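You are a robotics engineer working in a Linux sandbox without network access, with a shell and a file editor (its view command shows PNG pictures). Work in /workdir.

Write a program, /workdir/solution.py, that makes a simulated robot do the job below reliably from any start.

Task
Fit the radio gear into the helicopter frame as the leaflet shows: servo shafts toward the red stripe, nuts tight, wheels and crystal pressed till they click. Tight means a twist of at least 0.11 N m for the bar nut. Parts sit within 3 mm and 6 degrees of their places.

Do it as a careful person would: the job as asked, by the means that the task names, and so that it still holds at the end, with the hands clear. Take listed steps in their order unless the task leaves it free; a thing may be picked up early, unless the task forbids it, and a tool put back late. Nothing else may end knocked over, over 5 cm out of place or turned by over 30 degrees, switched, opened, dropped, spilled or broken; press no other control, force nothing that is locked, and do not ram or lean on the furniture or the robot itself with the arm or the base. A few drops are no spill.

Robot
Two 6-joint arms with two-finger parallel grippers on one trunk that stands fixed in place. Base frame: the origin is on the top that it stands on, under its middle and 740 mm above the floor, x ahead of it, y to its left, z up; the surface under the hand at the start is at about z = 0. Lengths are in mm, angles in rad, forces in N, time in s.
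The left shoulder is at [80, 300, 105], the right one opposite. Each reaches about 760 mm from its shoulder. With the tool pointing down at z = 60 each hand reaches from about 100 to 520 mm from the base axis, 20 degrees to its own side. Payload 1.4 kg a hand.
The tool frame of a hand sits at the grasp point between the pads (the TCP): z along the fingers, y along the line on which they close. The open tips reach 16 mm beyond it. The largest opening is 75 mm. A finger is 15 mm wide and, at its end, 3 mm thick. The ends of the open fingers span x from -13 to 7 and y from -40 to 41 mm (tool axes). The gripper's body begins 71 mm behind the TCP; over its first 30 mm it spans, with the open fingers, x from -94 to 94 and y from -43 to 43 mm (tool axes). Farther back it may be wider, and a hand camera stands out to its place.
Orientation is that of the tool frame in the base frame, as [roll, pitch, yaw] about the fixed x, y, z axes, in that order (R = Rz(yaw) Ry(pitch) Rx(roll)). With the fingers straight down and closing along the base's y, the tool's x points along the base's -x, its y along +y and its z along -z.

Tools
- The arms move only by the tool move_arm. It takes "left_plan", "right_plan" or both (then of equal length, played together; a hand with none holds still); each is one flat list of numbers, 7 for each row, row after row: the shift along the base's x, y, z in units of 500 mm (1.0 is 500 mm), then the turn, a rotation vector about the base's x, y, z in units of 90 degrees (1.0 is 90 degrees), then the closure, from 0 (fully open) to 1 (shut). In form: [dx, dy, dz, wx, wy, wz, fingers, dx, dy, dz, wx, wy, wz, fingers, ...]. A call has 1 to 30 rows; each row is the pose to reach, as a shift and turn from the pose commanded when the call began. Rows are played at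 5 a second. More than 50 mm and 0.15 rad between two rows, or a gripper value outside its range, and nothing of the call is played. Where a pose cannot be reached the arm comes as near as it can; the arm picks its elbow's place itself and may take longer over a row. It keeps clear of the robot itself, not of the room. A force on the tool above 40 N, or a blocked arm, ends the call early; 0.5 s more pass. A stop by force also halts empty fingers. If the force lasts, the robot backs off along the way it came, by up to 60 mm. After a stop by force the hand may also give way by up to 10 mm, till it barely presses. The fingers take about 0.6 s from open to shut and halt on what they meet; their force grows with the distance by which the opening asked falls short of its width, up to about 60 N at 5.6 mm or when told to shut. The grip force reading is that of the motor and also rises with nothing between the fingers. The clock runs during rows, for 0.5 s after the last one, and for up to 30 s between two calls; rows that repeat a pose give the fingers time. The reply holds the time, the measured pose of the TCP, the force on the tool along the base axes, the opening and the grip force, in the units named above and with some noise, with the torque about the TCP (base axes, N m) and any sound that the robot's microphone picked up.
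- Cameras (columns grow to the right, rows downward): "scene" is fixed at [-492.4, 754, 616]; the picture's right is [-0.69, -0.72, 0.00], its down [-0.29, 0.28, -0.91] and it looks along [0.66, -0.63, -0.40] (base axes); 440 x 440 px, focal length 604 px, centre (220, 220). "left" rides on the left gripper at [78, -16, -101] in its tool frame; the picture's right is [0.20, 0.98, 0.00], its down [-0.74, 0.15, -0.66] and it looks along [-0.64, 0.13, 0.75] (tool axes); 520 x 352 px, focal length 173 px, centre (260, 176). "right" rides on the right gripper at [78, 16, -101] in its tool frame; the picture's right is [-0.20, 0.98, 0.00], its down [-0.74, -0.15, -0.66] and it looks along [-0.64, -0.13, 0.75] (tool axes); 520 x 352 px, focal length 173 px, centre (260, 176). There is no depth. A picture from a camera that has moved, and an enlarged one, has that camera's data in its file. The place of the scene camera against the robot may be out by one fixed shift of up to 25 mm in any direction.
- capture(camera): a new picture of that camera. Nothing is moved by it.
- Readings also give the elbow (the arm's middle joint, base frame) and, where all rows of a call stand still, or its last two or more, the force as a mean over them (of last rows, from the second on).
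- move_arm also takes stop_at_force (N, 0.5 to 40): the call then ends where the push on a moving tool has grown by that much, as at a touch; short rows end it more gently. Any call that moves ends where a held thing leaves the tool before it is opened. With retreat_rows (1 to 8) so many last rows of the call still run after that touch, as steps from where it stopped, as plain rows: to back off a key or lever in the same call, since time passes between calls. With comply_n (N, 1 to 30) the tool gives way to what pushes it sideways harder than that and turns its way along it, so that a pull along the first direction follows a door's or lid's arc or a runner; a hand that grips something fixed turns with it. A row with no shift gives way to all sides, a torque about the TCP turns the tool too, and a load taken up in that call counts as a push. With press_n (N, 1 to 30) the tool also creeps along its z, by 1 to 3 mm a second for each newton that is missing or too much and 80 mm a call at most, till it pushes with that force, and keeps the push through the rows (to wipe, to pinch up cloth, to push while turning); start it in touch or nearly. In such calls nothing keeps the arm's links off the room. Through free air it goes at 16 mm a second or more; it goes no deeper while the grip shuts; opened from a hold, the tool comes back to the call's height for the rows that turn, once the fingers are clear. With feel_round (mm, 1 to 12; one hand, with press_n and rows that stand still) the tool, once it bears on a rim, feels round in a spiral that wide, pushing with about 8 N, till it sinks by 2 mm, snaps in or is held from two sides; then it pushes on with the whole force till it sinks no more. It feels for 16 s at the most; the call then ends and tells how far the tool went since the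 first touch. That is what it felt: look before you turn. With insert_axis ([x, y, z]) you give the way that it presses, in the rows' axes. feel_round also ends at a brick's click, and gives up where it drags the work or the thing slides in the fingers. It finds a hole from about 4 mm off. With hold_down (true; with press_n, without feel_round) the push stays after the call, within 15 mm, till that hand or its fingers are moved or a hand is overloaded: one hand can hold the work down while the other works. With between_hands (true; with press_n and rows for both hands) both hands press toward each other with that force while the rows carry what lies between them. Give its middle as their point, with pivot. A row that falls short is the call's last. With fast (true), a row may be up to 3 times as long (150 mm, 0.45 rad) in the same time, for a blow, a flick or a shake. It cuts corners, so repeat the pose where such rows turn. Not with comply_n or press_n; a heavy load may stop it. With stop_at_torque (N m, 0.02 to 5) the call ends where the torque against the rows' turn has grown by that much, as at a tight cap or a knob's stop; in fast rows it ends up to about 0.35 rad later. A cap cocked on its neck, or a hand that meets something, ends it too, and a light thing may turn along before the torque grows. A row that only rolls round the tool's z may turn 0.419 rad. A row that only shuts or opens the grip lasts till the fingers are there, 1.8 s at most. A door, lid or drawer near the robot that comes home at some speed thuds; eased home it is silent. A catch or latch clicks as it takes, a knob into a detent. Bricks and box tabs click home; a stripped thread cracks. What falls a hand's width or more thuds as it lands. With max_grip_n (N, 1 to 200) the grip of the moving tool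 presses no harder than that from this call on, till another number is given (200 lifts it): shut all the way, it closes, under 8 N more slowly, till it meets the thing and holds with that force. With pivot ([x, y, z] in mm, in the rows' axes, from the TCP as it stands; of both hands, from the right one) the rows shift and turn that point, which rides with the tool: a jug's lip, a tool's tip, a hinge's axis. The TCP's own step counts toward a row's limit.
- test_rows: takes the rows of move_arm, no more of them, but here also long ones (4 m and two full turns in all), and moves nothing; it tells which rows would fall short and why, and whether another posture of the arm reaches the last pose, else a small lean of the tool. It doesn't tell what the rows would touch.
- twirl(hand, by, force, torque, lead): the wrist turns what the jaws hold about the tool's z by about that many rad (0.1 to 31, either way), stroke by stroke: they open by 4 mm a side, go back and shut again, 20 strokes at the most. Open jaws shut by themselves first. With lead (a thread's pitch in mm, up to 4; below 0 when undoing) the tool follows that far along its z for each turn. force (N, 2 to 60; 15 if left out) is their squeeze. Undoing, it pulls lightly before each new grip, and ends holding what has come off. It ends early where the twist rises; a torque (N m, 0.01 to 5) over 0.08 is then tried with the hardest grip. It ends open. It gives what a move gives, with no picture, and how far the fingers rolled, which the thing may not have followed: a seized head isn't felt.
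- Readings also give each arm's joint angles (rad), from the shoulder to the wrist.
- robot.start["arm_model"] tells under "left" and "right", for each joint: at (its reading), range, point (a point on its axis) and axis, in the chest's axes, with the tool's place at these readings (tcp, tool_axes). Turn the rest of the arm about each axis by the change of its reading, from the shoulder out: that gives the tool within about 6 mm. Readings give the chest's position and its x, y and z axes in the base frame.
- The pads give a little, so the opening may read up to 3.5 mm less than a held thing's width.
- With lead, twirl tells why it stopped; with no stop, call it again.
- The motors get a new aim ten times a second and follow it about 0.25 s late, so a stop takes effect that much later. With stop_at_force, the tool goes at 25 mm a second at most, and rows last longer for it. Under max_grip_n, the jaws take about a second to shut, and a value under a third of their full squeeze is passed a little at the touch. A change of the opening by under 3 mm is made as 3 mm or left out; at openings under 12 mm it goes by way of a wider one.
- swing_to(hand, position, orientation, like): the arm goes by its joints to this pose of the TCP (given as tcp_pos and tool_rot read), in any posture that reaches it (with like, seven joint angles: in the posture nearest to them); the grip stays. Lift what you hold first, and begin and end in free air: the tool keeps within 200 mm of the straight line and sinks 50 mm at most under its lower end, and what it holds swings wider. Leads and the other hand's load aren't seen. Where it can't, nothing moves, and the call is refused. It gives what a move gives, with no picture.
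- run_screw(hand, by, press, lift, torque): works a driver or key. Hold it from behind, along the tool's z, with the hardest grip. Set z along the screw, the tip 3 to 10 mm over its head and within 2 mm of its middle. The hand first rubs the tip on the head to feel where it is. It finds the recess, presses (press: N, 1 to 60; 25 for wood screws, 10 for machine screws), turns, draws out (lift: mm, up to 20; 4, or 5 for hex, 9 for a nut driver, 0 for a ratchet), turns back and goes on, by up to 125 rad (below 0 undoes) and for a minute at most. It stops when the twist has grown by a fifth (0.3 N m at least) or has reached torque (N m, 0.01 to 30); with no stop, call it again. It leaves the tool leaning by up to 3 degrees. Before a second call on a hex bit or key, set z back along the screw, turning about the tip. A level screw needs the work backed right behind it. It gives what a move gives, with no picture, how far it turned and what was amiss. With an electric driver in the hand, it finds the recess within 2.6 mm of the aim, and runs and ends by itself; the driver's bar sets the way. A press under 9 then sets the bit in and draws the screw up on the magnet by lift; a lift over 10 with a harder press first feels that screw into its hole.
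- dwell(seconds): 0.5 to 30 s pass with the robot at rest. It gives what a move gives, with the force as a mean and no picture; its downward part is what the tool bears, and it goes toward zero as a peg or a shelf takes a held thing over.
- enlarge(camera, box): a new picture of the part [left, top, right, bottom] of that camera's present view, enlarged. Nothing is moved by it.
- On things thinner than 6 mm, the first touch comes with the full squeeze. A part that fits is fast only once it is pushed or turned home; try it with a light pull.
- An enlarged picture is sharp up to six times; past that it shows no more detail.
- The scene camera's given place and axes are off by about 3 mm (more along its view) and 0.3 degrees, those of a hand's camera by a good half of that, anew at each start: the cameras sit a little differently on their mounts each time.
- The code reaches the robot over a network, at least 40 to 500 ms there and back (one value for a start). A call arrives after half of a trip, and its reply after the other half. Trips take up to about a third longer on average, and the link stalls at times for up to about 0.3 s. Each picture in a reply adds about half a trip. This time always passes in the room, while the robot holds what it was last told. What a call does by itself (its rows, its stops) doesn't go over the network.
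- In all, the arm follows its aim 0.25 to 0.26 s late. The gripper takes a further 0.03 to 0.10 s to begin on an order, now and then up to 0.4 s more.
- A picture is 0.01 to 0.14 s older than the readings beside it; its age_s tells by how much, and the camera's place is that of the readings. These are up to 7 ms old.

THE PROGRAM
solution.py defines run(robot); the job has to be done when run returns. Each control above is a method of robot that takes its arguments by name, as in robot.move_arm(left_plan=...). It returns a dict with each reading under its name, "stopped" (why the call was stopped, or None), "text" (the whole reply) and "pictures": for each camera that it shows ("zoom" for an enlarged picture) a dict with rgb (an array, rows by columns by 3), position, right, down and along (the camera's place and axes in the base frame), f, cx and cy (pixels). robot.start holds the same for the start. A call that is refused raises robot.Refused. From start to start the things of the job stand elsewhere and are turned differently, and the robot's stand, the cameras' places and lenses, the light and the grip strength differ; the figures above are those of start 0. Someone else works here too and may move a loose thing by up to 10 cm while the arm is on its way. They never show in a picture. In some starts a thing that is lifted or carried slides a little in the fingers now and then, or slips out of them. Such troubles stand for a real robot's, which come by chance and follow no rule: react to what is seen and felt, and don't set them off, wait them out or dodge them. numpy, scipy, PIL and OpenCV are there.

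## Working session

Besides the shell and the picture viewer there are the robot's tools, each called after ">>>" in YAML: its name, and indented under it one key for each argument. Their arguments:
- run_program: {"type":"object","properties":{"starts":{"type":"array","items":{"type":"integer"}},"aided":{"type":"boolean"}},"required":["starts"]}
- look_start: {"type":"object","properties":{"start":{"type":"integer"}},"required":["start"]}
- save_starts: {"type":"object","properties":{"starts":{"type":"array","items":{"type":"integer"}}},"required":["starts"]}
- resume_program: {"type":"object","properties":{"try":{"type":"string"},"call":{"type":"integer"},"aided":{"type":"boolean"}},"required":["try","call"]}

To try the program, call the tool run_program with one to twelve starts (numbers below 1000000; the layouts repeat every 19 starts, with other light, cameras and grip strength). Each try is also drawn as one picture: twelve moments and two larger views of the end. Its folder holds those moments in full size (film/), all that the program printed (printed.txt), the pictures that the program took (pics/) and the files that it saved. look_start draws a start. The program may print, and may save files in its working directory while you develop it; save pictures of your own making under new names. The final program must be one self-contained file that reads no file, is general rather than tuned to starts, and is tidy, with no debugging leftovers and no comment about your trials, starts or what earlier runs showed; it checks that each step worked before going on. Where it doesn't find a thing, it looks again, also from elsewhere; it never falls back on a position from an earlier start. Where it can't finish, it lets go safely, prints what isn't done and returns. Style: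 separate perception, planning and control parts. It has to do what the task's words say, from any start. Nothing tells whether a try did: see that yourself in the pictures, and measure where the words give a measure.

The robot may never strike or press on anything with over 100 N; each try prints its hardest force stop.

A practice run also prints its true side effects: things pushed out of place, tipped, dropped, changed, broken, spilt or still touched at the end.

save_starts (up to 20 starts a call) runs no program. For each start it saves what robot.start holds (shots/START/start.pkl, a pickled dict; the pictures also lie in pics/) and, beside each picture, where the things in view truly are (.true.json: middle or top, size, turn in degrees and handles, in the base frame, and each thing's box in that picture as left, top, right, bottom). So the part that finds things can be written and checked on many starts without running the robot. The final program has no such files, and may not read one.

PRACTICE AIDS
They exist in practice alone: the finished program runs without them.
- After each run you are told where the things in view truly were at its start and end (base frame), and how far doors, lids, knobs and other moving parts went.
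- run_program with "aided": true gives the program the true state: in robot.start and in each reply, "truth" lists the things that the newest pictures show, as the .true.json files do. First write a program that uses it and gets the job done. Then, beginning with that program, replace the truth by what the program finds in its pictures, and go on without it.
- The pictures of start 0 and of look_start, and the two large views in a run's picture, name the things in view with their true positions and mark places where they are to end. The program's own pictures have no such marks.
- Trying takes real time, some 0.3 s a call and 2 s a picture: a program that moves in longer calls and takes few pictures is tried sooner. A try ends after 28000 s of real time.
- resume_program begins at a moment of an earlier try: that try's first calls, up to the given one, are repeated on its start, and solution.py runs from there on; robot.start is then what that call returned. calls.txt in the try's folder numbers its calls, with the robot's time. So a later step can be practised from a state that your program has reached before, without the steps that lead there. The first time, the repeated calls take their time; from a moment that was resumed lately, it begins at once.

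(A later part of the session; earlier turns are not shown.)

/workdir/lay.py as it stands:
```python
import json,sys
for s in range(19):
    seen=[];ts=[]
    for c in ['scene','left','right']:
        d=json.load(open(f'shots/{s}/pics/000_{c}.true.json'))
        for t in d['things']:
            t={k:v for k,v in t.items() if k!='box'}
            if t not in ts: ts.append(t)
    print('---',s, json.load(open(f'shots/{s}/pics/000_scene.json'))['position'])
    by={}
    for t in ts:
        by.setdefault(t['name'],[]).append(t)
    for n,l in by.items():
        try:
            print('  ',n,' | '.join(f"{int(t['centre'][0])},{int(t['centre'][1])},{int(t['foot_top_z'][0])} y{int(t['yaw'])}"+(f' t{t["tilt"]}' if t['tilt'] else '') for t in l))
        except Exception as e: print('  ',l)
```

```bash
cd /workdir && cat src/i_control.py src/j_look.py
```

```text
# ======================================================================================
# Control: the soft joints and the cameras
# ======================================================================================

class Setback(Exception):
    """A step did not go as planned."""


SAG = np.array([0, -0.55, -0.55, -2, -4, 0]) * 1e-3
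FRICTION = np.array([6.5, 3, 5, 12, 13, 12]) * 1e-3
FRICTION_PER_TORQUE = np.array([0, 2.2, 2.2, 5, 6, 0]) * 1e-3
RUN_UP = 0.025
LANDING_WAYS = np.array([1, 1, -1, 1, 1, 1])
CREEP_PULLS = 0.8 * np.array([[1, 0, 0, 0, 0, 0], [0, 0, 1, 1, 0, 0]])
CREEP_TIME = np.array([42, 110, 55, 140, 350, 260.])


def resting_lag(hand, joints, ways):
    """How far each joint comes to rest behind its aim, by the way (-1 to 1) that it was pulled."""
    torque = weight_torque(hand, joints)
    return SAG * torque + ways * (FRICTION + FRICTION_PER_TORQUE * np.abs(torque))


def picture_pose(picture):
    axes = np.transpose([picture["right"], picture["down"], picture["along"]])
    return pose(picture["position"], turn(turn_of(axes)))


class Arm:
    """One arm.  Its aim is what the motors are told; its joints are where it truly is."""

    def __init__(self, robot, hand):
        self.robot, self.hand = robot, hand
        self.reply = robot.dwell(seconds=0.5)
        self.lens = robot.capture(camera=hand)["pictures"][hand]
        self.calibration = Calibration(hand, inverse(self.read_pose) @ picture_pose(self.lens))
        self.trim = np.zeros(6)
        self.read = joints_for(hand, self.read_pose)
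        self.aim = self.read.copy()
        self.local_error = np.zeros(6)
        self.asked_opening = FULL_OPENING
        self.held, self.grip = None, None
        self.mat_colour = PLAIN_MAT

    def reading(self, name):
        return np.asarray(self.reply[f"{self.hand}_{name}"], float)

    @property
    def read_pose(self):
        return pose(self.reading("tcp_pos"), Rotation.from_euler("xyz", self.reading("tool_rot")).as_matrix())

    @property
    def opening(self):
        return float(self.reading("width"))

    @property
    def joints(self):
        return self.read + self.correction(self.read, self.aim - self.read)

    @property
    def tool(self):
        return self.calibration.tool(self.joints)

    @property
    def camera(self):
        return self.tool @ self.calibration.mount

    @property
    def fingers(self):
        return Body(hand_shape(round(2 * self.opening) / 2), self.tool)

    @property
    def load(self):
        """Points of the held part in the tool's axes, as a list of none or one array."""
        return [carry(self.grip, self.held.shape.skin[0][:50])] if self.held else []

    def bodies(self):
        base = self.calibration.base
        return [Body(body.shape, base @ body.pose) for body in arm_bodies(self.hand, self.joints)]

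    def correction(self, joints, lag):
        return self.calibration.correction(self.calibration.terms(joints, lag)) + self.local_error

    def aim_for(self, joints, ways):
        """The aim that brings the joints to rest here when they come moving in these ways."""
        lag = resting_lag(self.hand, joints, ways)
        return joints + lag - self.correction(joints, lag)

    def note(self, reply):
        self.reply = reply
        self.read = joints_for(self.hand, self.read_pose)

    def play(self, aims, opening=None, **options):
        """Send these aims as rows, with more rows between those that lie too far apart."""
        aims = np.vstack([self.aim, aims])
        steps = step_between(tool_pose(self.hand, aims[:-1]), tool_pose(self.hand, aims[1:]))
        counts = np.maximum(norm(steps[:, :3]) / 46, norm(steps[:, 3:]) / 0.14).astype(int) + 2
        aims = np.vstack([np.linspace(a, b, count)[1:] for a, b, count in zip(aims, aims[1:], counts)])
        openings = np.broadcast_to(self.asked_opening if opening is None else opening, len(aims))
        for first in range(0, len(aims), 30):
            part = np.asarray(aims[first:first + 30])
            steps = step_between(tool_pose(self.hand, self.aim), tool_pose(self.hand, part))
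            closure = np.clip(1 - openings[first:first + 30] / FULL_OPENING, 0, 1)
            rows = np.c_[steps[:, :3] / 500, steps[:, 3:] / (90 * DEG), closure]
            self.note(self.robot.move_arm(**{f"{self.hand}_plan": rows.ravel().tolist()}, **options))
            self.aim, self.asked_opening = part[-1], openings[-1]
            if self.reply["stopped"]:
                self.aim = self.read.copy()
                raise Setback(self.reply["stopped"])

    def anchor(self, pull=0.0):
        """Aim the motors outright at where the joints are, since errors add up from call to call."""
        self.aim = self.aim_for(self.joints, pull)
        tool = tool_pose(self.hand, self.aim)
        self.note(self.robot.swing_to(hand=self.hand, position=tool[:3, 3].tolist(),
                                      orientation=Rotation.from_matrix(tool[:3, :3]).as_euler("xyz").tolist()))

    def follow(self, path, pace=40.0, opening=None, **options):
        """Run along a path of postures by up to pace mm a row, easing in and out."""
        tools = tool_pose(self.hand, path)
        steps = step_between(tools[:-1], tools[1:])
        length = np.r_[0, np.cumsum(np.maximum(norm(steps[:, :3]) / pace, norm(steps[:, 3:]) / 0.12) + 1e-6)]
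        count = int(np.ceil(length[-1] + 1.5))
        speed = np.minimum(np.minimum(np.arange(1, count + 1) / 2, np.arange(count, 0, -1) / 3), 1)
        marks = np.cumsum(speed) / speed.sum() * length[-1]
        postures = np.transpose([np.interp(marks, length, column) for column in path.T])
        recent = path[-1] - np.vstack([path[0], postures])[-6:][0]
        ways = np.sign(recent) * (np.abs(recent) > 0.012)
        lead = np.linspace(self.aim - path[0], self.aim_for(path[-1], ways) - path[-1], count + 1)[1:]
        self.play(np.vstack([postures + lead, postures[-1] + lead[-1]]), opening, **options)

    def miss(self, goal, point):
        """The step from the tool to a goal, taken at a point that rides with the tool."""
        return step_between(self.tool @ pose(point), goal @ pose(point))

    def posture_for(self, tool):
        joints = self.calibration.joints(tool)
        if not (np.minimum(joints - JOINT_LOW, JOINT_HIGH - joints) > -0.02).all():
            raise Setback("the place is out of reach")
        return joints

    def glide(self, target, pace=10.0):
        """Bring the joints exactly to a nearby posture.

        A stuck joint cannot make a small step, so it backs off first and takes a run-up.
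        The joints that have far to go set off when those have landed, and the shoulder comes down last.
        """
        start = self.joints
        rows = []
        if target[1] - start[1] < RUN_UP and self.tool[2, 3] - self.calibration.tool(target)[2, 3] < 12:
            start[1] = target[1] - 1.5 * RUN_UP
            rows.append(self.aim_for(start, -SHOULDER_JOINT))
        far = np.abs(target - start) > 0.8 * RUN_UP
        ways = np.where(far, np.sign(target - start), LANDING_WAYS)
        end = self.aim_for(target, ways) + ways * self.trim
        waiting = self.aim_for(start, -SHOULDER_JOINT * len(rows))
        back = np.where(far, waiting, self.aim_for(target - ways * RUN_UP, -ways))
        ready = np.where(far, self.aim_for(start, ways), end)
        step = step_between(*tool_pose(self.hand, [start, target]))
        count = int(max(norm(step[:3]) / pace, norm(step[3:]) / 0.07)) + 4
        self.play([*rows, back, *np.linspace(back, ready, 8), *np.linspace(ready, end, count)[1:], end], comply_n=30)
        self.trim += 0.3 * np.clip(ways * (target - self.joints), -0.006, 0.006) - 0.05 * self.trim

    def reach(self, goal, allowed, point=TIP, tries=4):
        """Bring the tool to a goal in free air, to within the allowed shift and turn."""
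        for _ in range(tries):
            if (np.abs(self.miss(goal, point)) < allowed).all():
                return True
            self.glide(self.posture_for(goal))
        return (np.abs(self.miss(goal, point)) < allowed).all()

    def creep(self, shift, point):
        """Ease a point of the tool sideways, by pulling on the joints too gently to break them loose."""
        band = resting_lag(self.hand, self.read, 1) - resting_lag(self.hand, self.read, 0)
        motion = self.calibration.jacobian(self.joints, carry(self.tool, point))[:3]
        times = np.linalg.solve(motion @ np.vstack([CREEP_PULLS * band / CREEP_TIME, SHOULDER_JOINT]).T, shift)[:2]
        longest = max(np.abs(times).max(), 2.0)
        self.anchor(times / longest @ CREEP_PULLS)
        self.note(self.robot.dwell(seconds=min(longest, 20) - 1))
        self.anchor()

    def stroke(self, depth):
        """Lower the tool by the shoulder alone, so that the other joints keep their places."""
        start = self.joints
        end = start + self.shoulder_turn(depth)
        rows = np.linspace(self.aim_for(start, np.sign(end - start)), self.aim_for(end, np.sign(end - start)), 4)
        self.play(rows, comply_n=30)

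    def shoulder_turn(self, depth):
        return SHOULDER_JOINT * -depth / self.calibration.jacobian(self.joints, self.tool[:3, 3])[2, 1]

    def effort(self, force, point):
        """What must be added to the aim for a force (N) at a point of the tool."""
        return force @ self.calibration.jacobian(self.joints, carry(self.tool, point))[:3] / 1000 / JOINT_STIFFNESS

    def straight(self, goal, pace=10.0, **options):
        """Move the tool along a straight line."""
        start = self.tool
        path = self.calibration.joints(nudged(start, np.linspace(0, step_between(start, goal), 6)))
        self.follow(path[np.isfinite(path).all(1)], pace, **options)

    def relax(self, opening=None, **options):
        """Let the motors stop pulling, so that the joints neither creep nor press."""
        self.play([self.aim_for(self.joints, 0)], opening, comply_n=30, **options)

    def set_opening(self, opening, **options):
        self.play([self.aim], opening, **options)

    def picture(self, box=None):
        """A view from the hand's camera: all of it, or a box of it enlarged."""
        if box is None:
            picture = self.robot.capture(camera=self.hand)["pictures"][self.hand]
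        else:
            picture = self.robot.enlarge(camera=self.hand, box=[int(v) for v in box])["pictures"]["zoom"]
        self.read = joints_for(self.hand, picture_pose(picture) @ inverse(self.calibration.nominal_mount))
        return View(picture, self.camera, self.mat_colour)

    def box_round(self, points, least=87):
        """The box of the camera's view that holds these points."""
        lens = View(self.lens, self.camera, self.mat_colour)
        pixels = np.clip(lens.project(points)[0], 0, lens.size)
        size = np.rint(lens.size * np.clip(((np.ptp(pixels, 0) + 4) / lens.size).max(), least / lens.size[0], 1))
        corner = np.clip(np.rint((pixels.min(0) + pixels.max(0) - size) / 2), 0, lens.size - size)
        return [*corner, *(corner + size)]


# ======================================================================================
# The job: looking round
# ======================================================================================

DOWN = np.diag([-1.0, 1, -1])
CUBE = np.array(list(itertools.product((-1, 1), repeat=3)))
TILES = ([0, 0, 268, 181], [252, 0, 520, 181])
SEARCH_POINTS = BENCH[8::14, 16::14].reshape(-1, 3) + MAT_TOP * Z


def resting_posture(hand):
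    heading = turn(25 * DEG * side(hand) * Z) @ turn(-35 * DEG * Y) @ DOWN
    return joints_for(hand, pose([255, 395 * side(hand), 220], heading))


class Surveyor:
    """Moves the arms through free air and keeps the scene up to date with their cameras."""

    def __init__(self, robot):
        self.arms = {hand: Arm(robot, hand) for hand in HANDS}
        self.scene = None
        self.reach = max(arm.tool[0, 3] for arm in self.arms.values()) + 85

    def space(self, arm, without=None):
        idle = self.arms[other(arm.hand)]
        resting = idle.calibration.tool(resting_posture(idle.hand))[:3, 3]
        if self.scene is None:
            unknown = Shape([block(2000, 2000, (0, Scene.LEVELS[-1]), "wood"),
                             block((self.reach, 1000), 2000, (0, 500), "wood")])
            relief = Relief([Body(shape, arm.calibration.base) for shape in (unknown, TRUNK)])
            return Space(relief, relief.heights, resting)
        return Space(self.scene.relief(without or arm.held), self.scene.clutter(), resting)

    def travel(self, arm, joints, opening=None):
        """Bring an arm to a posture by a clear way, with the other arm at rest."""
        idle = self.arms[other(arm.hand)]
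        if np.abs(idle.joints - resting_posture(idle.hand)).max() > 0.25:
            self.cross(idle, resting_posture(idle.hand))
        self.cross(arm, joints, opening)

    def cross(self, arm, joints, opening=None):
        widest = max(arm.opening, opening or 0)
        arm.local_error[:] = 0
        arm.follow(plan_path(arm.calibration, self.space(arm), arm.joints, joints, widest, arm.load), opening=opening)

    def view(self, arm, box=None):
        return self.placed(arm.picture(box), arm)

    def placed(self, view, arm):
        """An arm's view, with its camera and the robot's bodies put where they are now believed to be."""
        idle = self.arms[other(arm.hand)]
        view.camera = arm.camera
        view.blockers = [arm.fingers, *arm.bodies()[:3], *idle.bodies(), Body(HAND_BODY, idle.tool), idle.fingers,
                         Body(TRUNK, arm.calibration.base)]
        if arm.held:
            arm.held.pose = arm.tool @ arm.grip
        return view

    def close_view(self, arm, point, radius):
        across = COMPASS @ swing(Z, point - arm.camera[:3, 3]).T
        return self.view(arm, arm.box_round(point + radius * across))

    def viewpoint(self, arm, targets, distances, elevations, cost):
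        """Go to the best posture for a look at one of the targets; cost rates the choices."""
        choices = Viewpoints(arm.calibration, targets, distances, elevations)
        if not len(choices.joints):
            return False
        effort = np.abs(choices.joints - arm.joints).max(1) / 3 + strain(choices.joints)
        bodies = [b for b in self.scene.bodies() if norm(carry(b.pose, b.shape.middle) - targets).min() > 15] if self.scene else []
        joints = choices.best(effort + cost(choices), self.space(arm), arm.opening, arm.load, bodies)
        if joints is not None:
            self.travel(arm, joints)
        return joints is not None

    def begin(self):
        """Raise the hands, find the frame, gauge both arms on it and take stock of the bench."""
        for arm in self.arms.values():
            arm.calibration.base = pose(-400 * X)
            raised = nudged(arm.tool, np.array([-50, 0, 80, 0, -25 * DEG, 0]))
            arm.follow(np.linspace(arm.joints, arm.calibration.joints(raised), 5))
        for arm in self.arms.values():
            self.cross(arm, resting_posture(arm.hand))
            arm.anchor()
        for arm in self.arms.values():
            self.find_frame(arm)
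            self.gauge(arm)
        self.search(np.full(len(SEARCH_POINTS), 2.0), lambda: False, 10)

    def find_frame(self, arm):
        """Look ahead for the frame and put the arm's base in the frame's axes."""
        calibration = arm.calibration
        for attempt in range(8):
            ahead = carry(calibration.base, [380, 130 * (attempt % 3 - 1) * (attempt > 0) + 60, 30])
            self.viewpoint(arm, FRAME.middle if self.scene else ahead, (260, 380), (45, 70), lambda choices: 0)
            wide = self.view(arm)
            arm.mat_colour = wide.mat_colour = mat_colour_in(wide.rgb[:wide.size[1] // 2])
            spread = [35, 35, 0] if self.scene else [130, 320, 0]
            centre = np.zeros(3) if self.scene else carry(calibration.base, [420, 50, 0])
            guesses = pose(centre + RANDOM.uniform(-1, 1, (700, 3)) * spread, turn(RANDOM.normal(0, 0.2, (700, 1)) * Z))
            rough = find_frame([wide], guesses, np.array([25, 25, 8]), np.array([0.05, 0.05, 0.15]))
            near = self.view(arm, arm.box_round(carry(rough.pose, FRAME.corners * 1.15)))
            fit = find_frame([near], np.tile(rough.pose, (100, 1, 1)), np.full(3, 12), np.full(3, 0.05))
            if fit.support > 0.72 and fit.count > 250:
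                self.enter_world(arm, fit)
                return
        raise Setback("the helicopter frame was not found")

    def enter_world(self, arm, fit):
        camera = arm.camera
        level = pose(fit.pose[:3, 3] * [1, 1, 0], turn(turn_of(fit.pose) * Z))
        arm.calibration.base = inverse(level) @ arm.calibration.base
        arm.calibration.add_frame(arm.read, arm.aim - arm.read, camera, fit)
        if self.scene is None:
            base = self.arms[other(arm.hand)].calibration.base = arm.calibration.base
            self.scene = Scene([Body(TRUNK, base)] + [each.bodies()[0] for each in self.arms.values()])

    def gauge(self, arm, wanted=5):
        """Calibrate an arm by looking at the frame and its own fingers in unlike postures."""
        calibration = arm.calibration

        def sameness(choices):
            seen = np.array([joints for joints, *_ in calibration.sightings])
            return -2 * norm((choices.joints[:, None] - seen) * [1, 1.5, 1, 1.5, 1.5, 0.7]).min(1)

        for _ in range(2 * wanted):
            self.viewpoint(arm, [[0, y, DECK + 5] for y in (-70, 0, 70)], (170, 260), (52, 75), sameness)
            view = self.view(arm, arm.box_round(FRAME.corners))
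            doubt = 1 / len(calibration.sightings)
            fit = fit_frame([view], np.eye(4), [], 3, stiffness(8, 0.04))
            if fit.support < 0.8:
                fit = find_frame([view], np.tile(np.eye(4), (150, 1, 1)), np.full(3, 25 * doubt), np.full(3, 0.08 * doubt))
            if fit.support > 0.72 and fit.count > 250:
                calibration.add_frame(arm.read, arm.aim - arm.read, view.camera, fit)
            if len(calibration.finger_fits) < 3:
                self.gauge_fingers(arm)
            if len(calibration.sightings) >= wanted:
                return self.gauge_colour(arm)
        raise Setback(f"the {arm.hand} arm could not be calibrated")

    def gauge_fingers(self, arm):
        tips = finger_points(round(arm.opening))
        view = arm.picture(arm.box_round(carry(arm.tool, tips[tips[:, 2] > -30] * 1.1)))
        view.camera = arm.calibration.mount
        fit = fit_edges(hand_shape(arm.opening), np.eye(4), [view], [], stiffness(1.5, 0.003), 1.5, pivot=view.eye)
        if fit.support > 0.6:
            arm.calibration.add_fingers(inverse(fit.pose) @ view.camera, fit.information)

    def gauge_colour(self, arm):
        view = self.view(arm)
        pixels = np.mgrid[2:view.size[0]:6, 2:view.size[1]:6].reshape(2, -1).T
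        on_mat = cast(self.scene.fixtures + view.blockers, view.eye, view.eye + view.rays(pixels))[1] == MATERIAL["mat"]
        if on_mat.sum() > 50:
            arm.mat_colour = np.median(colour_features(cv2.blur(view.rgb, (5, 5))[tuple(pixels[on_mat].T[::-1])]), 0)

    def search(self, interest, done, looks):
        """Scan the bench, the most interesting points first, till done() or nothing is left."""
        interest = interest * (self.scene.ground.under(SEARCH_POINTS) < 100)
        for _ in range(looks):
            wanted = np.maximum(interest, 0) ** 2
            shares = {hand: wanted * (self.nearer_hand(SEARCH_POINTS) == hand) for hand in HANDS}
            busy = max(HANDS, key=lambda hand: norm(self.arms[hand].joints - resting_posture(hand)))
            arm = self.arms[max(HANDS, key=lambda hand: shares[hand].sum() * (3 if hand == busy else 1))]
            if done() or wanted.sum() < 4:
                return
            share = shares[arm.hand]
            targets = SEARCH_POINTS[RANDOM.choice(len(share), 100, p=share / share.sum())]

            def missed(choices):
                seen = in_plain_view(choices.cameras, SEARCH_POINTS) @ wanted
                return -4 * seen / (seen.max() + 1e-9)

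            if self.viewpoint(arm, targets, (230, 340), (50, 72), missed):
                view = self.scan(arm)
                tops = SEARCH_POINTS + self.scene.ground.under(SEARCH_POINTS)[:, None] * Z
                free = cast(self.scene.fixtures + view.blockers, view.eye, tops)[0] > 1
                interest = interest - free * in_plain_view(view.camera, SEARCH_POINTS)

    def nearer_hand(self, points):
        away = [norm(points - carry(self.arms[hand].calibration.base, shoulder(hand))) for hand in HANDS]
        return np.array(HANDS)[np.argmin(away, 0)]

    def scan(self, arm):
        """Forget the loose parts that are gone from the camera's view, and take in new ones."""
        scene = self.scene
        for box in TILES:
            view = self.view(arm, box)
            finder = scene.finder([view])
            gone = [part for part in scene.others(arm.held) if part.seat is None and finder.evidence[0].lacks(part)]
            if gone:
                scene.parts = [part for part in scene.parts if part not in gone]
                finder = scene.finder([view])
            evidence, known = finder.evidence[0], len(scene.parts)
            for kind in scene.missing():
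                for _, spot in sorted(evidence.spots(kind, scene.ground), key=lambda s: -s[0])[:3 * kind.count + 1]:
                    if kind in scene.missing() and cast(scene.parts[known:], view.eye, spot[None])[2][0] < 0:
                        self.examine(arm, kind, spot, finder)
            scene.carve(Evidence(view, scene.bodies()) if len(scene.parts) > known else evidence)
        return view

    def examine(self, arm, kind, spot, finder):
        """Look closely at a spot if a part may be there, and add the part if it is."""
        sight = finder.views[0].eye - spot
        spot = finder.glimpse(kind, spot) if norm(sight) < 480 and unit(sight)[2] > 0.55 else None
        if spot is None:
            return
        view = self.close_view(arm, spot, 1.3 * kind.shape.radius + 8)
        sighting = self.scene.finder([view]).locate(kind, spot)
        if sighting and sighting.sure:
            self.scene.parts.append(Part(kind.shape, sighting.pose, kind))
```

```bash
cd /workdir && cat src/k_handle.py dev/wrap.py dev/ex.py dev/m3.py dev/m2.py dev/m4.py build.sh lg dev/ed.py dev/sh.py
```

```text
# ======================================================================================
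# The job: taking hold of parts and setting them down
# ======================================================================================

GRIP_FORCE = 30.0


def tolerance(across, up, tilt, yaw):
    return np.array([across, across, up, tilt * DEG, tilt * DEG, yaw * DEG])


class Handler(Surveyor):
    """Finds parts, takes them in a grasp that suits their seat, and watches that they stay held."""

    def plan(self, part, seat, shunned=()):
        spaces = {hand: self.space(arm, part) for hand, arm in self.arms.items()}
        calibrations = {hand: arm.calibration for hand, arm in self.arms.items()}
        return TransferPlanner(part, calibrations, spaces, shunned).plan(seat)

    def check_part(self, arm, part, views=()):
        """Look closely at a loose part from where the arm is; gives the view, or None if it is not there."""
        view = self.close_view(arm, part.middle, 1.15 * part.shape.radius + 8)
        sighting = self.scene.finder([*views, view], part).locate(part.kind, part.middle, part.pose)
        if not (sighting and sighting.sure):
            return None
        part.pose = part.kind.nearest(sighting.pose, part.pose)
        return view

    def pick(self, part, transfer):
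        arm, grasp = self.arms[transfer.hand], transfer.grasp
        part.pose = transfer.start
        space = self.space(arm, part)
        opening = min(((grasp.span + extra) for extra in (22, 15, 9)),
                      key=lambda o: space.crowding(part.pose @ grasp.tool, o) - 0.03 * o + (o > FULL_OPENING))
        self.travel(arm, arm.calibration.joints(hovering(part.pose @ grasp.tool)), max(opening, 50))
        arm.anchor()
        if not self.check_part(arm, part) or part.kind.difference(part.pose, transfer.start) > 10:
            raise Setback("the part is not where it was")
        tool = part.pose @ grasp.tool
        arm.set_opening(opening)
        arm.reach(hovering(tool), tolerance(3, 10, 3, 3))
        arm.reach(tool, tolerance(1.5, 1.2, 1.5, 2), tries=3)
        arm.relax(0, max_grip_n=GRIP_FORCE)
        arm.held, arm.grip = part, grasp.closed_on(inverse(arm.tool) @ part.pose)
        arm.straight(hovering(arm.tool))
        self.check_grip(arm)
        return arm

    def check_grip(self, arm):
        """See how the held part sits in the fingers."""
        part = arm.held
        view = self.close_view(arm, carry(arm.tool @ arm.grip, part.shape.middle), part.shape.radius + 4)
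        prior = stiffness([1.5, 0.3, 1.5], [0.01, 0.06, 0.01], arm.tool)
        fit = fit_part(part.shape, part.pose, [view], self.scene.bodies(part), prior, 1.5, carry(inverse(arm.grip), 11 * Z))
        arm.grip = inverse(arm.tool) @ fit.pose
        return fit

    def post_watcher(self, arm, point):
        """Bring the other arm's camera to where it sees a point across the line of sight of the arm's own."""
        watcher, balls = self.arms[other(arm.hand)], arm_balls(arm.calibration, arm.joints)
        space = self.space(watcher)
        choices = Viewpoints(watcher.calibration, point, (200, 330), (25, 50), 3000)
        sight = choices.eyes - point
        cost = (3 * (unit(sight) @ unit(arm.camera[:3, 3] - point)) ** 2 + norm(sight) / 200 + strain(choices.joints)
                + 6 * (unit(sight)[:, 2] - 0.62) ** 2 + np.abs(choices.joints - watcher.joints).max(1) / 6)
        bodies = [*self.scene.bodies(arm.held), Body(HAND_BODY, arm.tool), *arm.bodies()]
        for k in np.argsort(cost)[:150]:
            free = (cast(bodies, choices.eyes[k], point + 12 * COMPASS + 6 * Z)[0] > 0.95).mean() > 0.8
            if free and space.headroom(choices.tools[k], watcher.opening) > 25:
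                path = plan_path(watcher.calibration, space, watcher.joints, choices.joints[k], watcher.opening)
                if all(room_between(arm_balls(watcher.calibration, joints), balls) > 25 for joints in path[::-2]):
                    watcher.follow(path, opening=FULL_OPENING)
                    watcher.anchor()
                    return
        raise Setback("there is no place to watch from")

    def gauged_view(self, arm, point, radius):
        """A close view in which the frame tells just where the arm is."""
        view = self.close_view(arm, point, radius)
        fit = fit_edges(FRAME, np.eye(4), [view], self.scene.bodies()[1:], stiffness(1.0, 0.003), 1.5, pivot=point)
        log('    gauge',arm.hand[0],mm(step_between(pose(point),fit.pose@pose(point))),fit.support,fit.count)
        if fit.support > 0.65 and fit.count > 60:
            arm.local_error += arm.posture_for(inverse(fit.pose) @ arm.tool) - arm.joints
        return view

    def sight(self, part, doubt=1.5):
        """Measure a part's pose on or over the frame with both cameras."""
        radius = max(55, part.shape.radius + 8)
        views = {arm: self.gauged_view(arm, part.pose[:3, 3], radius) for arm in self.arms.values()}
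        views = [self.placed(view, arm) for arm, view in views.items()]
        fit = fit_part(part.shape, part.pose, views, self.scene.bodies(part), stiffness(doubt, doubt / 30), doubt)
        log('    sight',mm(step_between(part.pose,fit.pose)),pp(fit.pose),fit.support,fit.count);dump('sight_'+part.kind.name,(views,self.scene.bodies(part),part.kind,fit))
        part.pose = part.kind.nearest(fit.pose, part.pose)
        return fit

    def align(self, arm, entry, allowed, gap=4.0):
        """Bring the held part over a pose, so that a stroke of the shoulder takes it there."""
        for _ in range(12):
            self.sight(arm.held)
            arm.grip = inverse(arm.tool) @ arm.held.pose
            goal, point = entry @ inverse(arm.grip), arm.grip[:3, 3]
            height = -arm.miss(goal, point)[2]
            there = arm.calibration.tool(arm.joints + arm.shoulder_turn(height))
            miss = step_between(there @ pose(point), goal @ pose(point))
            log('align',height,mm(miss))
            fine = np.abs(miss) < allowed
            if fine.all() and height < 2 * gap:
                return goal
            if fine[2:].all() and norm(miss[:2]) < 1.5 and 0.8 < height < 2 * gap:
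                arm.creep(miss[:3], point)
            else:
                arm.glide(arm.posture_for(goal) - arm.shoulder_turn(gap))
                arm.anchor()
        raise Setback("the part could not be lined up")

    def release(self, arm, extra=10):
        arm.held.pose = arm.tool @ arm.grip
        arm.held = None
        arm.relax(arm.opening + extra)
        arm.straight(hovering(arm.tool))



# ---------------- dev harness ----------------
import pickle,time,traceback,io
np.set_printoptions(precision=2,suppress=True,linewidth=200)
_NAMED={n:v for n,v in list(globals().items()) if isinstance(v,Shape)};_NAMED.update({'K'+n:k for n,k in KINDS.items()});_NAMED.update({'L%d'%i:k for i,k in enumerate(LIMBS)})
_IDS={id(v):n for n,v in _NAMED.items()};_PIC={}
class Rob:
    def __init__(s,r): s._r=r;s.n=0;s.t=0;s.start=r.start;s.Refused=r.Refused
    def __getattr__(s,name):
        def call(**k):
            s.n+=1;r=getattr(s._r,name)(**k);s.t=r.get('time_s',s.t)
            for c,p in r.get('pictures',{}).items():
                p['rgb']=np.ascontiguousarray(p['rgb'],np.uint8);os.makedirs('d',exist_ok=True);f=_PIC[p['rgb'][::40,::40].tobytes()]=os.getcwd()+'/d/%04d.png'%s.n;cv2.imwrite(f,p['rgb'][...,::-1],[cv2.IMWRITE_PNG_COMPRESSION,1])
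            extra=[l for l in r.get('text','').split('\n') if l and not l.startswith(('time_s','left_','right_','chest','left joints','right joints'))] if 'time_s' in r else []
            if extra: log('  >',name,' | '.join(extra)[:400])
            return r
        return call
class Pk(pickle.Pickler):
    def persistent_id(s,o):
        if isinstance(o,Rob): return ('rob',)
        if isinstance(o,(Shape,Kind)) and id(o) in _IDS: return ('n',_IDS[id(o)])
        if isinstance(o,np.ndarray) and o.dtype==np.uint8 and o.ndim==3 and o[::40,::40].tobytes() in _PIC: return ('pic',_PIC[o[::40,::40].tobytes()])
class Up(pickle.Unpickler):
    def persistent_load(s,p): return ROB if p[0]=='rob' else _NAMED[p[1]] if p[0]=='n' else np.ascontiguousarray(cv2.imread(p[1])[...,::-1])
    def find_class(s,m,n): return globals()[n] if n in globals() and not m.startswith(('numpy','scipy','builtins')) else super().find_class(m,n)
def _mk(n): return object.__new__(globals().get(n,Grasp))
import sys,types
_m=types.ModuleType('devmod');_m._mk=_mk;_mk.__module__='devmod';sys.modules['devmod']=_m
def _red(s,o):
    if type(o).__name__ in globals() and globals()[type(o).__name__] is type(o) and hasattr(o,'__dict__') and not isinstance(o,(Rotation,Exception)):
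        return _mk,(type(o).__name__,),{k:v for k,v in vars(o).items() if k not in ('pyramid','binned')}
    return NotImplemented
Pk.reducer_override=_red
ROB=None;_LOG=None
def dump(name,o):
    if ROB is None: return
    os.makedirs('d',exist_ok=True);Pk(open('d/%04d_%s.pkl'%(ROB.n,name),'wb')).dump(o)
def undump(path): return Up(open(path,'rb')).load()
def log(*a):
    if _LOG: print('[%d %.0fs c%.0f]'%(ROB.n,ROB.t,time.process_time()),*[round(float(x),2) if isinstance(x,(float,np.floating)) else x for x in a],file=_LOG,flush=True)
def spy(cls,name,after):
    f=getattr(cls,name) if cls else globals()[name]
    def g(*a,**k):
        r=f(*a,**k);after(r,*a,**k);return r
    setattr(cls,name,g) if cls else globals().__setitem__(name,g)
def pp(T,shape=None): return '(%.1f %.1f %.1f y%.1f t%.1f)'%(*(carry(T,shape.middle) if shape else T[:3,3]),np.arctan2(T[1,0],T[0,0])/DEG,angle_between(T[:3,2],Z)/DEG)
def mm(s): return s*[1,1,1,57.3,57.3,57.3]
def _loc(r,F,kind,near,*a,**k):
    log('locate',kind.name,len(F.views),r and (pp(r.pose,kind.shape)+' sup %.2f agr %.2f sh %.2f m %.2f %s'%(r.support,r.agreement,r.shown,r.merit,r.sure)));dump('loc_'+kind.name,(F.views,F.bodies,kind,near,r))
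spy(Finder,'locate',_loc)
spy(None,'find_frame',lambda r,v,*a:(log('find_frame',pp(r.pose),r.support,r.count),dump('ff',(v,r))))
spy(Calibration,'add_frame',lambda r,c,q,l,cam,f:log('add_frame',c.hand,pp(f.pose),f.support,f.count,'res',mm(c.mismatch()[1][-1])))
def harness(main):
    def run(robot):
        global ROB,_LOG
        ROB=Rob(robot);_LOG=open('log.txt','w')
        try: main(ROB)
        except Exception: log(traceback.format_exc());print(traceback.format_exc()[-300:])
        log('end')
    return run
_glide=Arm.glide
def _g(s,target,*a,**k):
    q=s.joints;_glide(s,target,*a,**k);e=s.joints-target
    log('   glide',s.hand[0],np.rint((target-q)*1e3).astype(int),'err',(e*1e3).round(1),(s.tool-s.calibration.tool(target))[:3,3].round(1));GL.append((s.hand,q,target,e))
GL=[];Arm.glide=_g
def tp(T): return '(%.0f %.0f %.0f h%.0f l%.0f)'%(*T[:3,3],np.arctan2(-T[0,1],T[1,1])/DEG,np.arcsin(-T[2,0])/DEG)
spy(TransferPlanner,'plan',lambda r,P,*a:log('plan',P.kind.name,r and (r.hand,r.final,round(r.cost,2),r.grasp.contact.tolist(),r.grasp.width,tp(r.start@r.grasp.tool),tp(r.end@r.grasp.tool),pp(r.end))))
_fp=fit_part
def _cg(f):
    def g(S,arm,*a,**k):
        g0=arm.grip;r=f(S,arm,*a,**k);log('grip',arm.held.kind.name,'w %.1f'%arm.opening,mm(step_between(g0@pose(arm.held.shape.middle),arm.held.kind.nearest(arm.grip,g0)@pose(arm.held.shape.middle))),getattr(r,'support',r),getattr(r,'count',''));return r
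    return g
Handler.check_grip=_cg(Handler.check_grip)
def resume(path):
    S=undump(path);ROB.n=int(os.path.basename(path)[:4])
    r=ROB.dwell(seconds=0.5)
    for arm in S.arms.values():
        arm.note(r)
        for k in ('trim','local_error'): vars(arm).setdefault(k,np.zeros(6))
    return S
def state(arm,tag=''): log(tag,tp(arm.tool),'F',arm.reading('wrist_force'),'M',arm.reading('moment'),'w',arm.opening,arm.reading('finger_force'),'lag',np.rint(1e3*(arm.aim-arm.read)))
def bring(S,part,seat,entry):
    for k in range(3):
        try:
            tr=S.plan(part,seat);arm=S.arms[tr.hand];S.pick(part,tr)
            S.travel(arm,arm.calibration.joints(shifted(part.kind.nearest(entry,tr.end),22*Z)@inverse(arm.grip)));break
        except Setback as e: log('SB',e);arm.held=None;arm.anchor();arm.set_opening(60);S.check_part(arm,part)
    arm.anchor();part.pose=arm.tool@arm.grip;S.post_watcher(arm,entry[:3,3]);return arm,part.kind.nearest(entry,tr.end)
def tryit(f,*a,**k):
    try: f(*a,**k)
    except Setback: pass
@harness
def run(robot):
    S=resume('/workdir/runs/019_start0/d/0229_state.pkl')
    S.scene.parts.append(Part(SERVO,pose((-59,-260.5,12)),KINDS['servo']))
    K=lambda n:S.scene.of_kind(KINDS[n])
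    jobs=[(p,pose((0,y,26)),26) for p,y in zip(K('servo')[2:],(-80,-120))]+[(p,pose((x,y,54.5)),23.5) for p,(x,y) in zip(K('bar'),STUDS)]
    jobs+=[(K(n)[0],pose((*POCKETS[n][:2],TRAY)),RIM-TRAY) for n in POCKETS]
    for part,seat,depth in jobs:
        arm,entry=bring(S,part,seat,shifted(seat,depth*Z))
        goal=S.align(arm,entry,tolerance(0.35,1.2,1,0.6));pt=arm.grip[:3,3]
        arm.stroke(-arm.miss(goal,pt)[2]+5);state(arm,'STROKE');part.pose=arm.tool@arm.grip;S.sight(part)
        arm.straight(shifted(goal,-depth*Z),3,comply_n=30);state(arm,'DOWN');part.pose=arm.tool@arm.grip;S.sight(part)
        S.release(arm);part.seat=seat;S.sight(part)
        dump('state',S)
@harness
def run(robot):
    S=Handler(robot);S.begin()
    log('missing',[k.name for k in S.scene.missing()]);dump('state',S)
@harness
def run(robot):
    A=Arm(robot,'right');B=Arm(robot,'left');out=[]
    for arm in (A,B):
        raised = nudged(arm.tool, np.array([-50, 0, 80, 0, -25 * DEG, 0]));arm.follow(np.linspace(arm.joints, arm.calibration.joints(raised), 5))
    B.follow(np.linspace(B.joints,resting_posture('left'),9))
    pt=np.array([0,0,25.])
    def rec(tag,want=None):
        A.picture();r=robot.dwell(seconds=1);out.append((mode,tag,robot.t,A.aim.copy(),A.read.copy(),mm(A.miss(goal,pt)),want,r.get('right_mean force',r['right_wrist_force'])))
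    for mode in ('comply','anchor','plain'):
        goal=pose([430,-12,160.],turn(-30*DEG*Y)@DOWN);q0=A.posture_for(goal)
        A.follow(np.linspace(A.joints,q0-[.3,.3,-.2,0,0,0],9));A.follow(np.linspace(A.joints,q0-.05*SHOULDER_JOINT,9));A.anchor()
        A.relax={'comply':lambda:A.play([A.aim_for(A.joints,0)],comply_n=30),'plain':lambda:A.play([A.aim_for(A.joints,0)]),'anchor':A.anchor}[mode]
        for k in range(6):
            A.glide(q0);A.picture();A.relax();rec('glide')
            w=np.r_[RANDOM.uniform(-.7,.7,2),0];A.creep(w,pt);rec('creep',w)
            e=A.calibration.tool(A.joints+A.shoulder_turn(9));w=carry(e,pt)-carry(A.tool,pt);A.stroke(9);rec('stroke',w)
    pickle.dump(out,open('rep.pkl','wb'))
#!/bin/bash
cd /workdir
if [ -z "$1" ]; then cat src/*.py > solution.py; else cat src/*.py dev/wrap.py "$@" > solution.py; fi
python3 -c "import runpy;runpy.run_path('solution.py')"
#!/bin/bash
d=${1:-$(ls -d /workdir/runs/* | tail -1)}; [ -d "$d" ] || d=/workdir/runs/$1; cut -c1-200 $d/log.txt | tr -s ' ' | sed 's/ c[0-9]*\]/]/; s/np.float64//g'
def ed(f,*pairs):
    p='/workdir/'+(f if '/' in f else 'src/'+f+'.py');s=open(p).read()
    for pr in pairs:
        if len(pr)==2:
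            assert s.count(pr[0])==1,(f,s.count(pr[0]),pr[0]);s=s.replace(*pr)
        else:
            a=s.index(pr[0]);b=s.index(pr[1],a+1) if pr[1] else len(s);s=s[:a]+pr[2]+s[b:]
    open(p,'w').write(s)
from eng import *
def show(views,others,kind,P,k=3,size=420):
    out=[]
    for v in views:
        u=v.project(carry(P,kind.shape.corners))[0];c=(u.min(0)+u.max(0))/2;k=size/(np.ptp(u,0).max()*1.25+10)
        M=np.array([[-k,0,size/2+k*c[0]],[0,-k,size/2+k*c[1]]]);im=cv2.warpAffine(v.rgb,M,(size,size),flags=cv2.INTER_CUBIC);im=(255*(im/255)**.7).astype(np.uint8)
        e=outline(Body(kind.shape,P),v,others)
        if len(e.points)>3:
          f,w,s,_=measure_edges(e,P,v,.2)
          for p,st in zip(v.project(carry(P,e.points))[0],s): cv2.circle(im,np.rint((M@np.r_[p,1])*16).astype(int),20,(0,255,0) if st>.3 else (255,0,0),-1,cv2.LINE_AA,4)
        out.append(im)
    return out
if __name__=='__main__':
    ims=[]
    for a in sys.argv[1:]:
        r,n=a.split(':');f=[f for f in glob.glob(f'/workdir/runs/{r}*/d/{int(n):04d}_*.pkl') if 'sight' in f or 'loc' in f][0];D=undump(f)
        ims+=show(D[0],D[1],D[2],D[-1].pose,size=330)
    tile(ims,4)
```

```bash
cd /workdir && ls runs/021_start0 runs/021_start0/film; tail -5 runs/021_start0/calls.txt | cut -c1-200; cat dev/eng.py dev/ds.py | head -60; python3 lay.py | head -60; df -h . | tail -1
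```

```text
runs/021_start0:
calls.txt
d
film
film.png
log.txt
pics
printed.txt
solution.py

runs/021_start0/film:
00_496s.png
01_554s.png
02_583s.png
03_648s.png
04_728s.png
05_768s.png
06_854s.png
07_899s.png
08_998s.png
09_1115s.png
10_1174s.png
11_1283s.png
545 1277.2 s enlarge
546 1279.2 s move_arm
547 1281.6 s move_arm
548 1282.1 s enlarge
549 1282.9 s enlarge
import glob
for f in sorted(glob.glob('/workdir/src/*.py')): exec(compile(open(f).read(),f,'exec'))
exec(open("/workdir/dev/wrap.py").read())
from ds import load,tile,plot
import pickle,time,sys
np.set_printoptions(precision=2,suppress=True,linewidth=180)
def draw(view,bodies,others=(),im=None,col=(0,255,0),k=1):
    im=cv2.resize(view.rgb,None,fx=k,fy=k,interpolation=cv2.INTER_CUBIC) if im is None else im
    for b in bodies:
        e=outline(b,view,[o for o in list(others)+list(bodies) if o is not b]);u=view.project(carry(b.pose,e.points))[0]
        for p,a,c in zip(u,e.inner,e.outer): cv2.circle(im,np.rint(((p+.5)*k-.5)*16).astype(int),14,col if a!=c else (255,0,255),-1,cv2.LINE_AA,4)
    return im
def cam_pose(c): return pose(c['position'],Rotation.from_matrix(np.c_[c['right'],c['down'],c['along']]).as_matrix())
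def read_tool(r,h): return pose(r[h+'_tcp_pos'],Rotation.from_euler('xyz',r[h+'_tool_rot']).as_matrix())
import pickle,numpy as np,cv2,glob
def load(run):
    L=pickle.load(open(f'/workdir/runs/{run}/log.pkl','rb'));V=[];moves=[]
    for e in L:
        if e[0]=='move': moves.append(e)
        elif e[0]=='tag': V.append(dict(tag=e[1],T=e[2],h=moves[-1][1],r=moves[-1][5],pics=[],truth=[],moves=moves));moves=[]
        elif e[0]=='pic':
            V[-1]['pics'].append(list(e[3]['pictures'].values())[0]);V[-1]['truth']+=[t for t in e[3].get('truth',[]) if t not in V[-1]['truth']]
    return V
def tile(ims,cols,out='/workdir/pics/a.png',scale=1):
    h=max(i.shape[0] for i in ims);w=max(i.shape[1] for i in ims)
    W=np.zeros((h*((len(ims)+cols-1)//cols),w*min(cols,len(ims)),3),np.uint8)
    for k,i in enumerate(ims):
        if i.ndim==2: i=i[...,None]
        W[h*(k//cols):h*(k//cols)+i.shape[0],w*(k%cols):w*(k%cols)+i.shape[1]]=i
    if scale!=1: W=cv2.resize(W,None,fx=scale,fy=scale,interpolation=cv2.INTER_AREA)
    cv2.imwrite(out,W[...,::-1])
def plot(series,w=500,h=260,title=''):
    im=np.full((h,w,3),255,np.uint8);S=[np.asarray(s,float) for s in series];S=[np.c_[np.arange(len(s)),s] if s.ndim==1 else s for s in S]
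    A=np.vstack(S);lo,hi=A.min(0),A.max(0);hi=hi+1e-9
    f=lambda P:np.c_[35+(P[:,0]-lo[0])/(hi[0]-lo[0])*(w-45),h-15-(P[:,1]-lo[1])/(hi[1]-lo[1])*(h-30)].round().astype(np.int32)
    st=10**np.floor(np.log10((hi[1]-lo[1])/2))
    if (hi[1]-lo[1])/st>10: st*=2
    for y in np.arange(np.ceil(lo[1]/st),hi[1]/st)*st:
        p=f(np.array([[lo[0],y],[hi[0],y]]));cv2.line(im,p[0],p[1],(220,220,220));cv2.putText(im,'%g'%y,(0,p[0,1]+4),0,.35,(0,0,0))
    for s,c in zip(S,[(255,0,0),(0,140,0),(0,0,255),(200,120,0),(160,0,160),(0,150,150)]*9):
        cv2.polylines(im,[f(s)],False,c,1,cv2.LINE_AA)
        for p in f(s): cv2.circle(im,p,1,c,-1)
    cv2.putText(im,title+' x %.4g..%.4g'%(lo[0],hi[0]),(40,11),0,.4,(0,0,0));return im
--- 0 [-492.4, 754.0, 616.0]
   servo 410,-132,12 y-90 | 437,-197,12 y-63 | 309,-137,12 y-57 | 320,-192,12 y-90
   clamp bar 255,63,12 y-90 | 163,70,12 y92
   flight battery 235,282,12 y-23
   silver gyro 410,278,12 y-90
   red receiver 301,262,12 y167
   bar nut 255,-57,12 y-90 | 201,-104,12 y119
   servo wheel 250,-112,12 y-90 | 250,-167,12 y-90 | 148,-126,0 y153 | 105,-38,0 y30
   receiver crystal 376,237,12 y-108 t90
--- 1 [-245.6, 607.9, 396.9]
   servo 430,-131,12 y-7 | 380,-187,12 y165 | 300,-130,12 y26 | 320,-192,12 y-90
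   clamp bar 255,63,12 y-90 | 164,120,12 y-127
   flight battery 144,-2,-1 y-101 t17
   silver gyro 410,278,12 y-90
   red receiver 313,280,12 y145
   bar nut 267,-68,12 y65 | 143,-95,-3 y82 t90
   servo wheel 257,-215,12 y-112 | 250,-167,12 y-90 | -17,-108,0 y-33 | 179,-201,12 y38
   receiver crystal 283,26,12 y-135 t90
--- 2 [10.3, 1119.7, 372.9]
   servo 477,-147,12 y86 | 301,-55,12 y167 | 370,-132,12 y-90 | 292,-250,0 y121 t90
   clamp bar 305,63,12 y-90 | 177,118,-2 y-101 t90
   flight battery 226,319,12 y30
   silver gyro 473,266,12 y-155
   red receiver 339,212,12 y2
   bar nut 344,-38,12 y-101 | 277,166,12 y-70
   servo wheel 300,-167,12 y-90
   receiver crystal 334,134,12 y35 t90
   [{'name': 'orange t-shirt', 'centre': [307.0, -376.0, 37.0], 'corners': [[200.0, -360.0, 2.0], [322.0, -469.0, 14.0], [411.0, -380.0, 12.0], [329.0, -271.0, 12.0]], 'top_z': 108.0, 'own_corners': [[327.0, -431.0, 3.0], [290.0, -377.0, 1.0], [324.0, -284.0, 1.0], [357.0, -355.0, 1.0]], 'lies_open': 0.17, 'neck': [324.0, -337.0, 53.0]}]
   red tape gun 324,459,0 y2
   helicopter frame 430,68,12 y-90
--- 3 [-482.3, -811.6, 406.7]
   servo 457,-145,12 y93 | 505,-211,12 y28 | 370,-132,12 y-90 | 383,-182,12 y57
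   clamp bar 305,63,12 y-90 | 245,109,12 y91
   flight battery 237,332,12 y169
   silver gyro 460,278,12 y-90
   red receiver 377,256,12 y-102
   bar nut 345,163,12 y0 | 109,-165,0 y-73
   servo wheel 286,-211,12 y119 | 159,-78,0 y12 | 135,46,0 y159
   receiver crystal 333,279,12 y70 t90
   [{'name': 'orange t-shirt', 'centre': [307.0, -376.0, 37.0], 'corners': [[200.0, -360.0, 2.0], [322.0, -469.0, 14.0], [411.0, -380.0, 12.0], [283.0, -266.0, 3.0]], 'top_z': 108.0, 'own_corners': [[327.0, -431.0, 3.0], [290.0, -377.0, 1.0], [325.0, -284.0, 1.0], [357.0, -355.0, 1.0]], 'lies_open': 0.17, 'neck': [324.0, -337.0, 53.0]}]
--- 4 [-254.2, 577.4, 397.5]
   servo 457,-110,12 y89 | 466,-162,12 y138 | 370,-132,12 y-90 | 370,-192,12 y-90
   clamp bar 320,95,12 y-94 | 164,111,0 y14 t6
   flight battery 221,332,12 y52
   silver gyro 460,278,12 y-90
   red receiver 337,253,12 y85
   bar nut 307,-34,12 y-93 | 200,-139,0 y-165
   servo wheel 300,-112,12 y-90 | 311,-199,12 y-155 | 213,52,12 y89 | 214,-39,12 y16
   receiver crystal 345,215,12 y-90 t90
--- 5 [-85.8, -96.2, 1242.9]
   servo 460,-132,12 y-90 | 507,-193,12 y80 | 370,-132,12 y-90 | 320,-254,0 y-152 t90
   clamp bar 321,50,12 y104 | 250,63,12 y-90
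   flight battery 227,282,12 y117
   silver gyro 471,269,12 y-128
   red receiver 329,244,12 y28
   bar nut 339,-85,12 y25 | 142,-12,0 y-150
   servo wheel 300,-112,12 y-90 | 412,-229,-4 y96 t33 | 168,-222,0 y-147 | 159,-104,0 y-117
   receiver crystal 344,170,12 y115 t90
--- 6 [33.7, 1077.0, 433.6]
   servo 475,-148,12 y-118 | 460,-192,12 y-90 | 385,-134,12 y-36 | 322,-170,12 y-1
/dev/vda        252G  3.7G   78G   5% /Exception ignored on flushing sys.stdout:
BrokenPipeError: [Errno 32] Broken pipe
```

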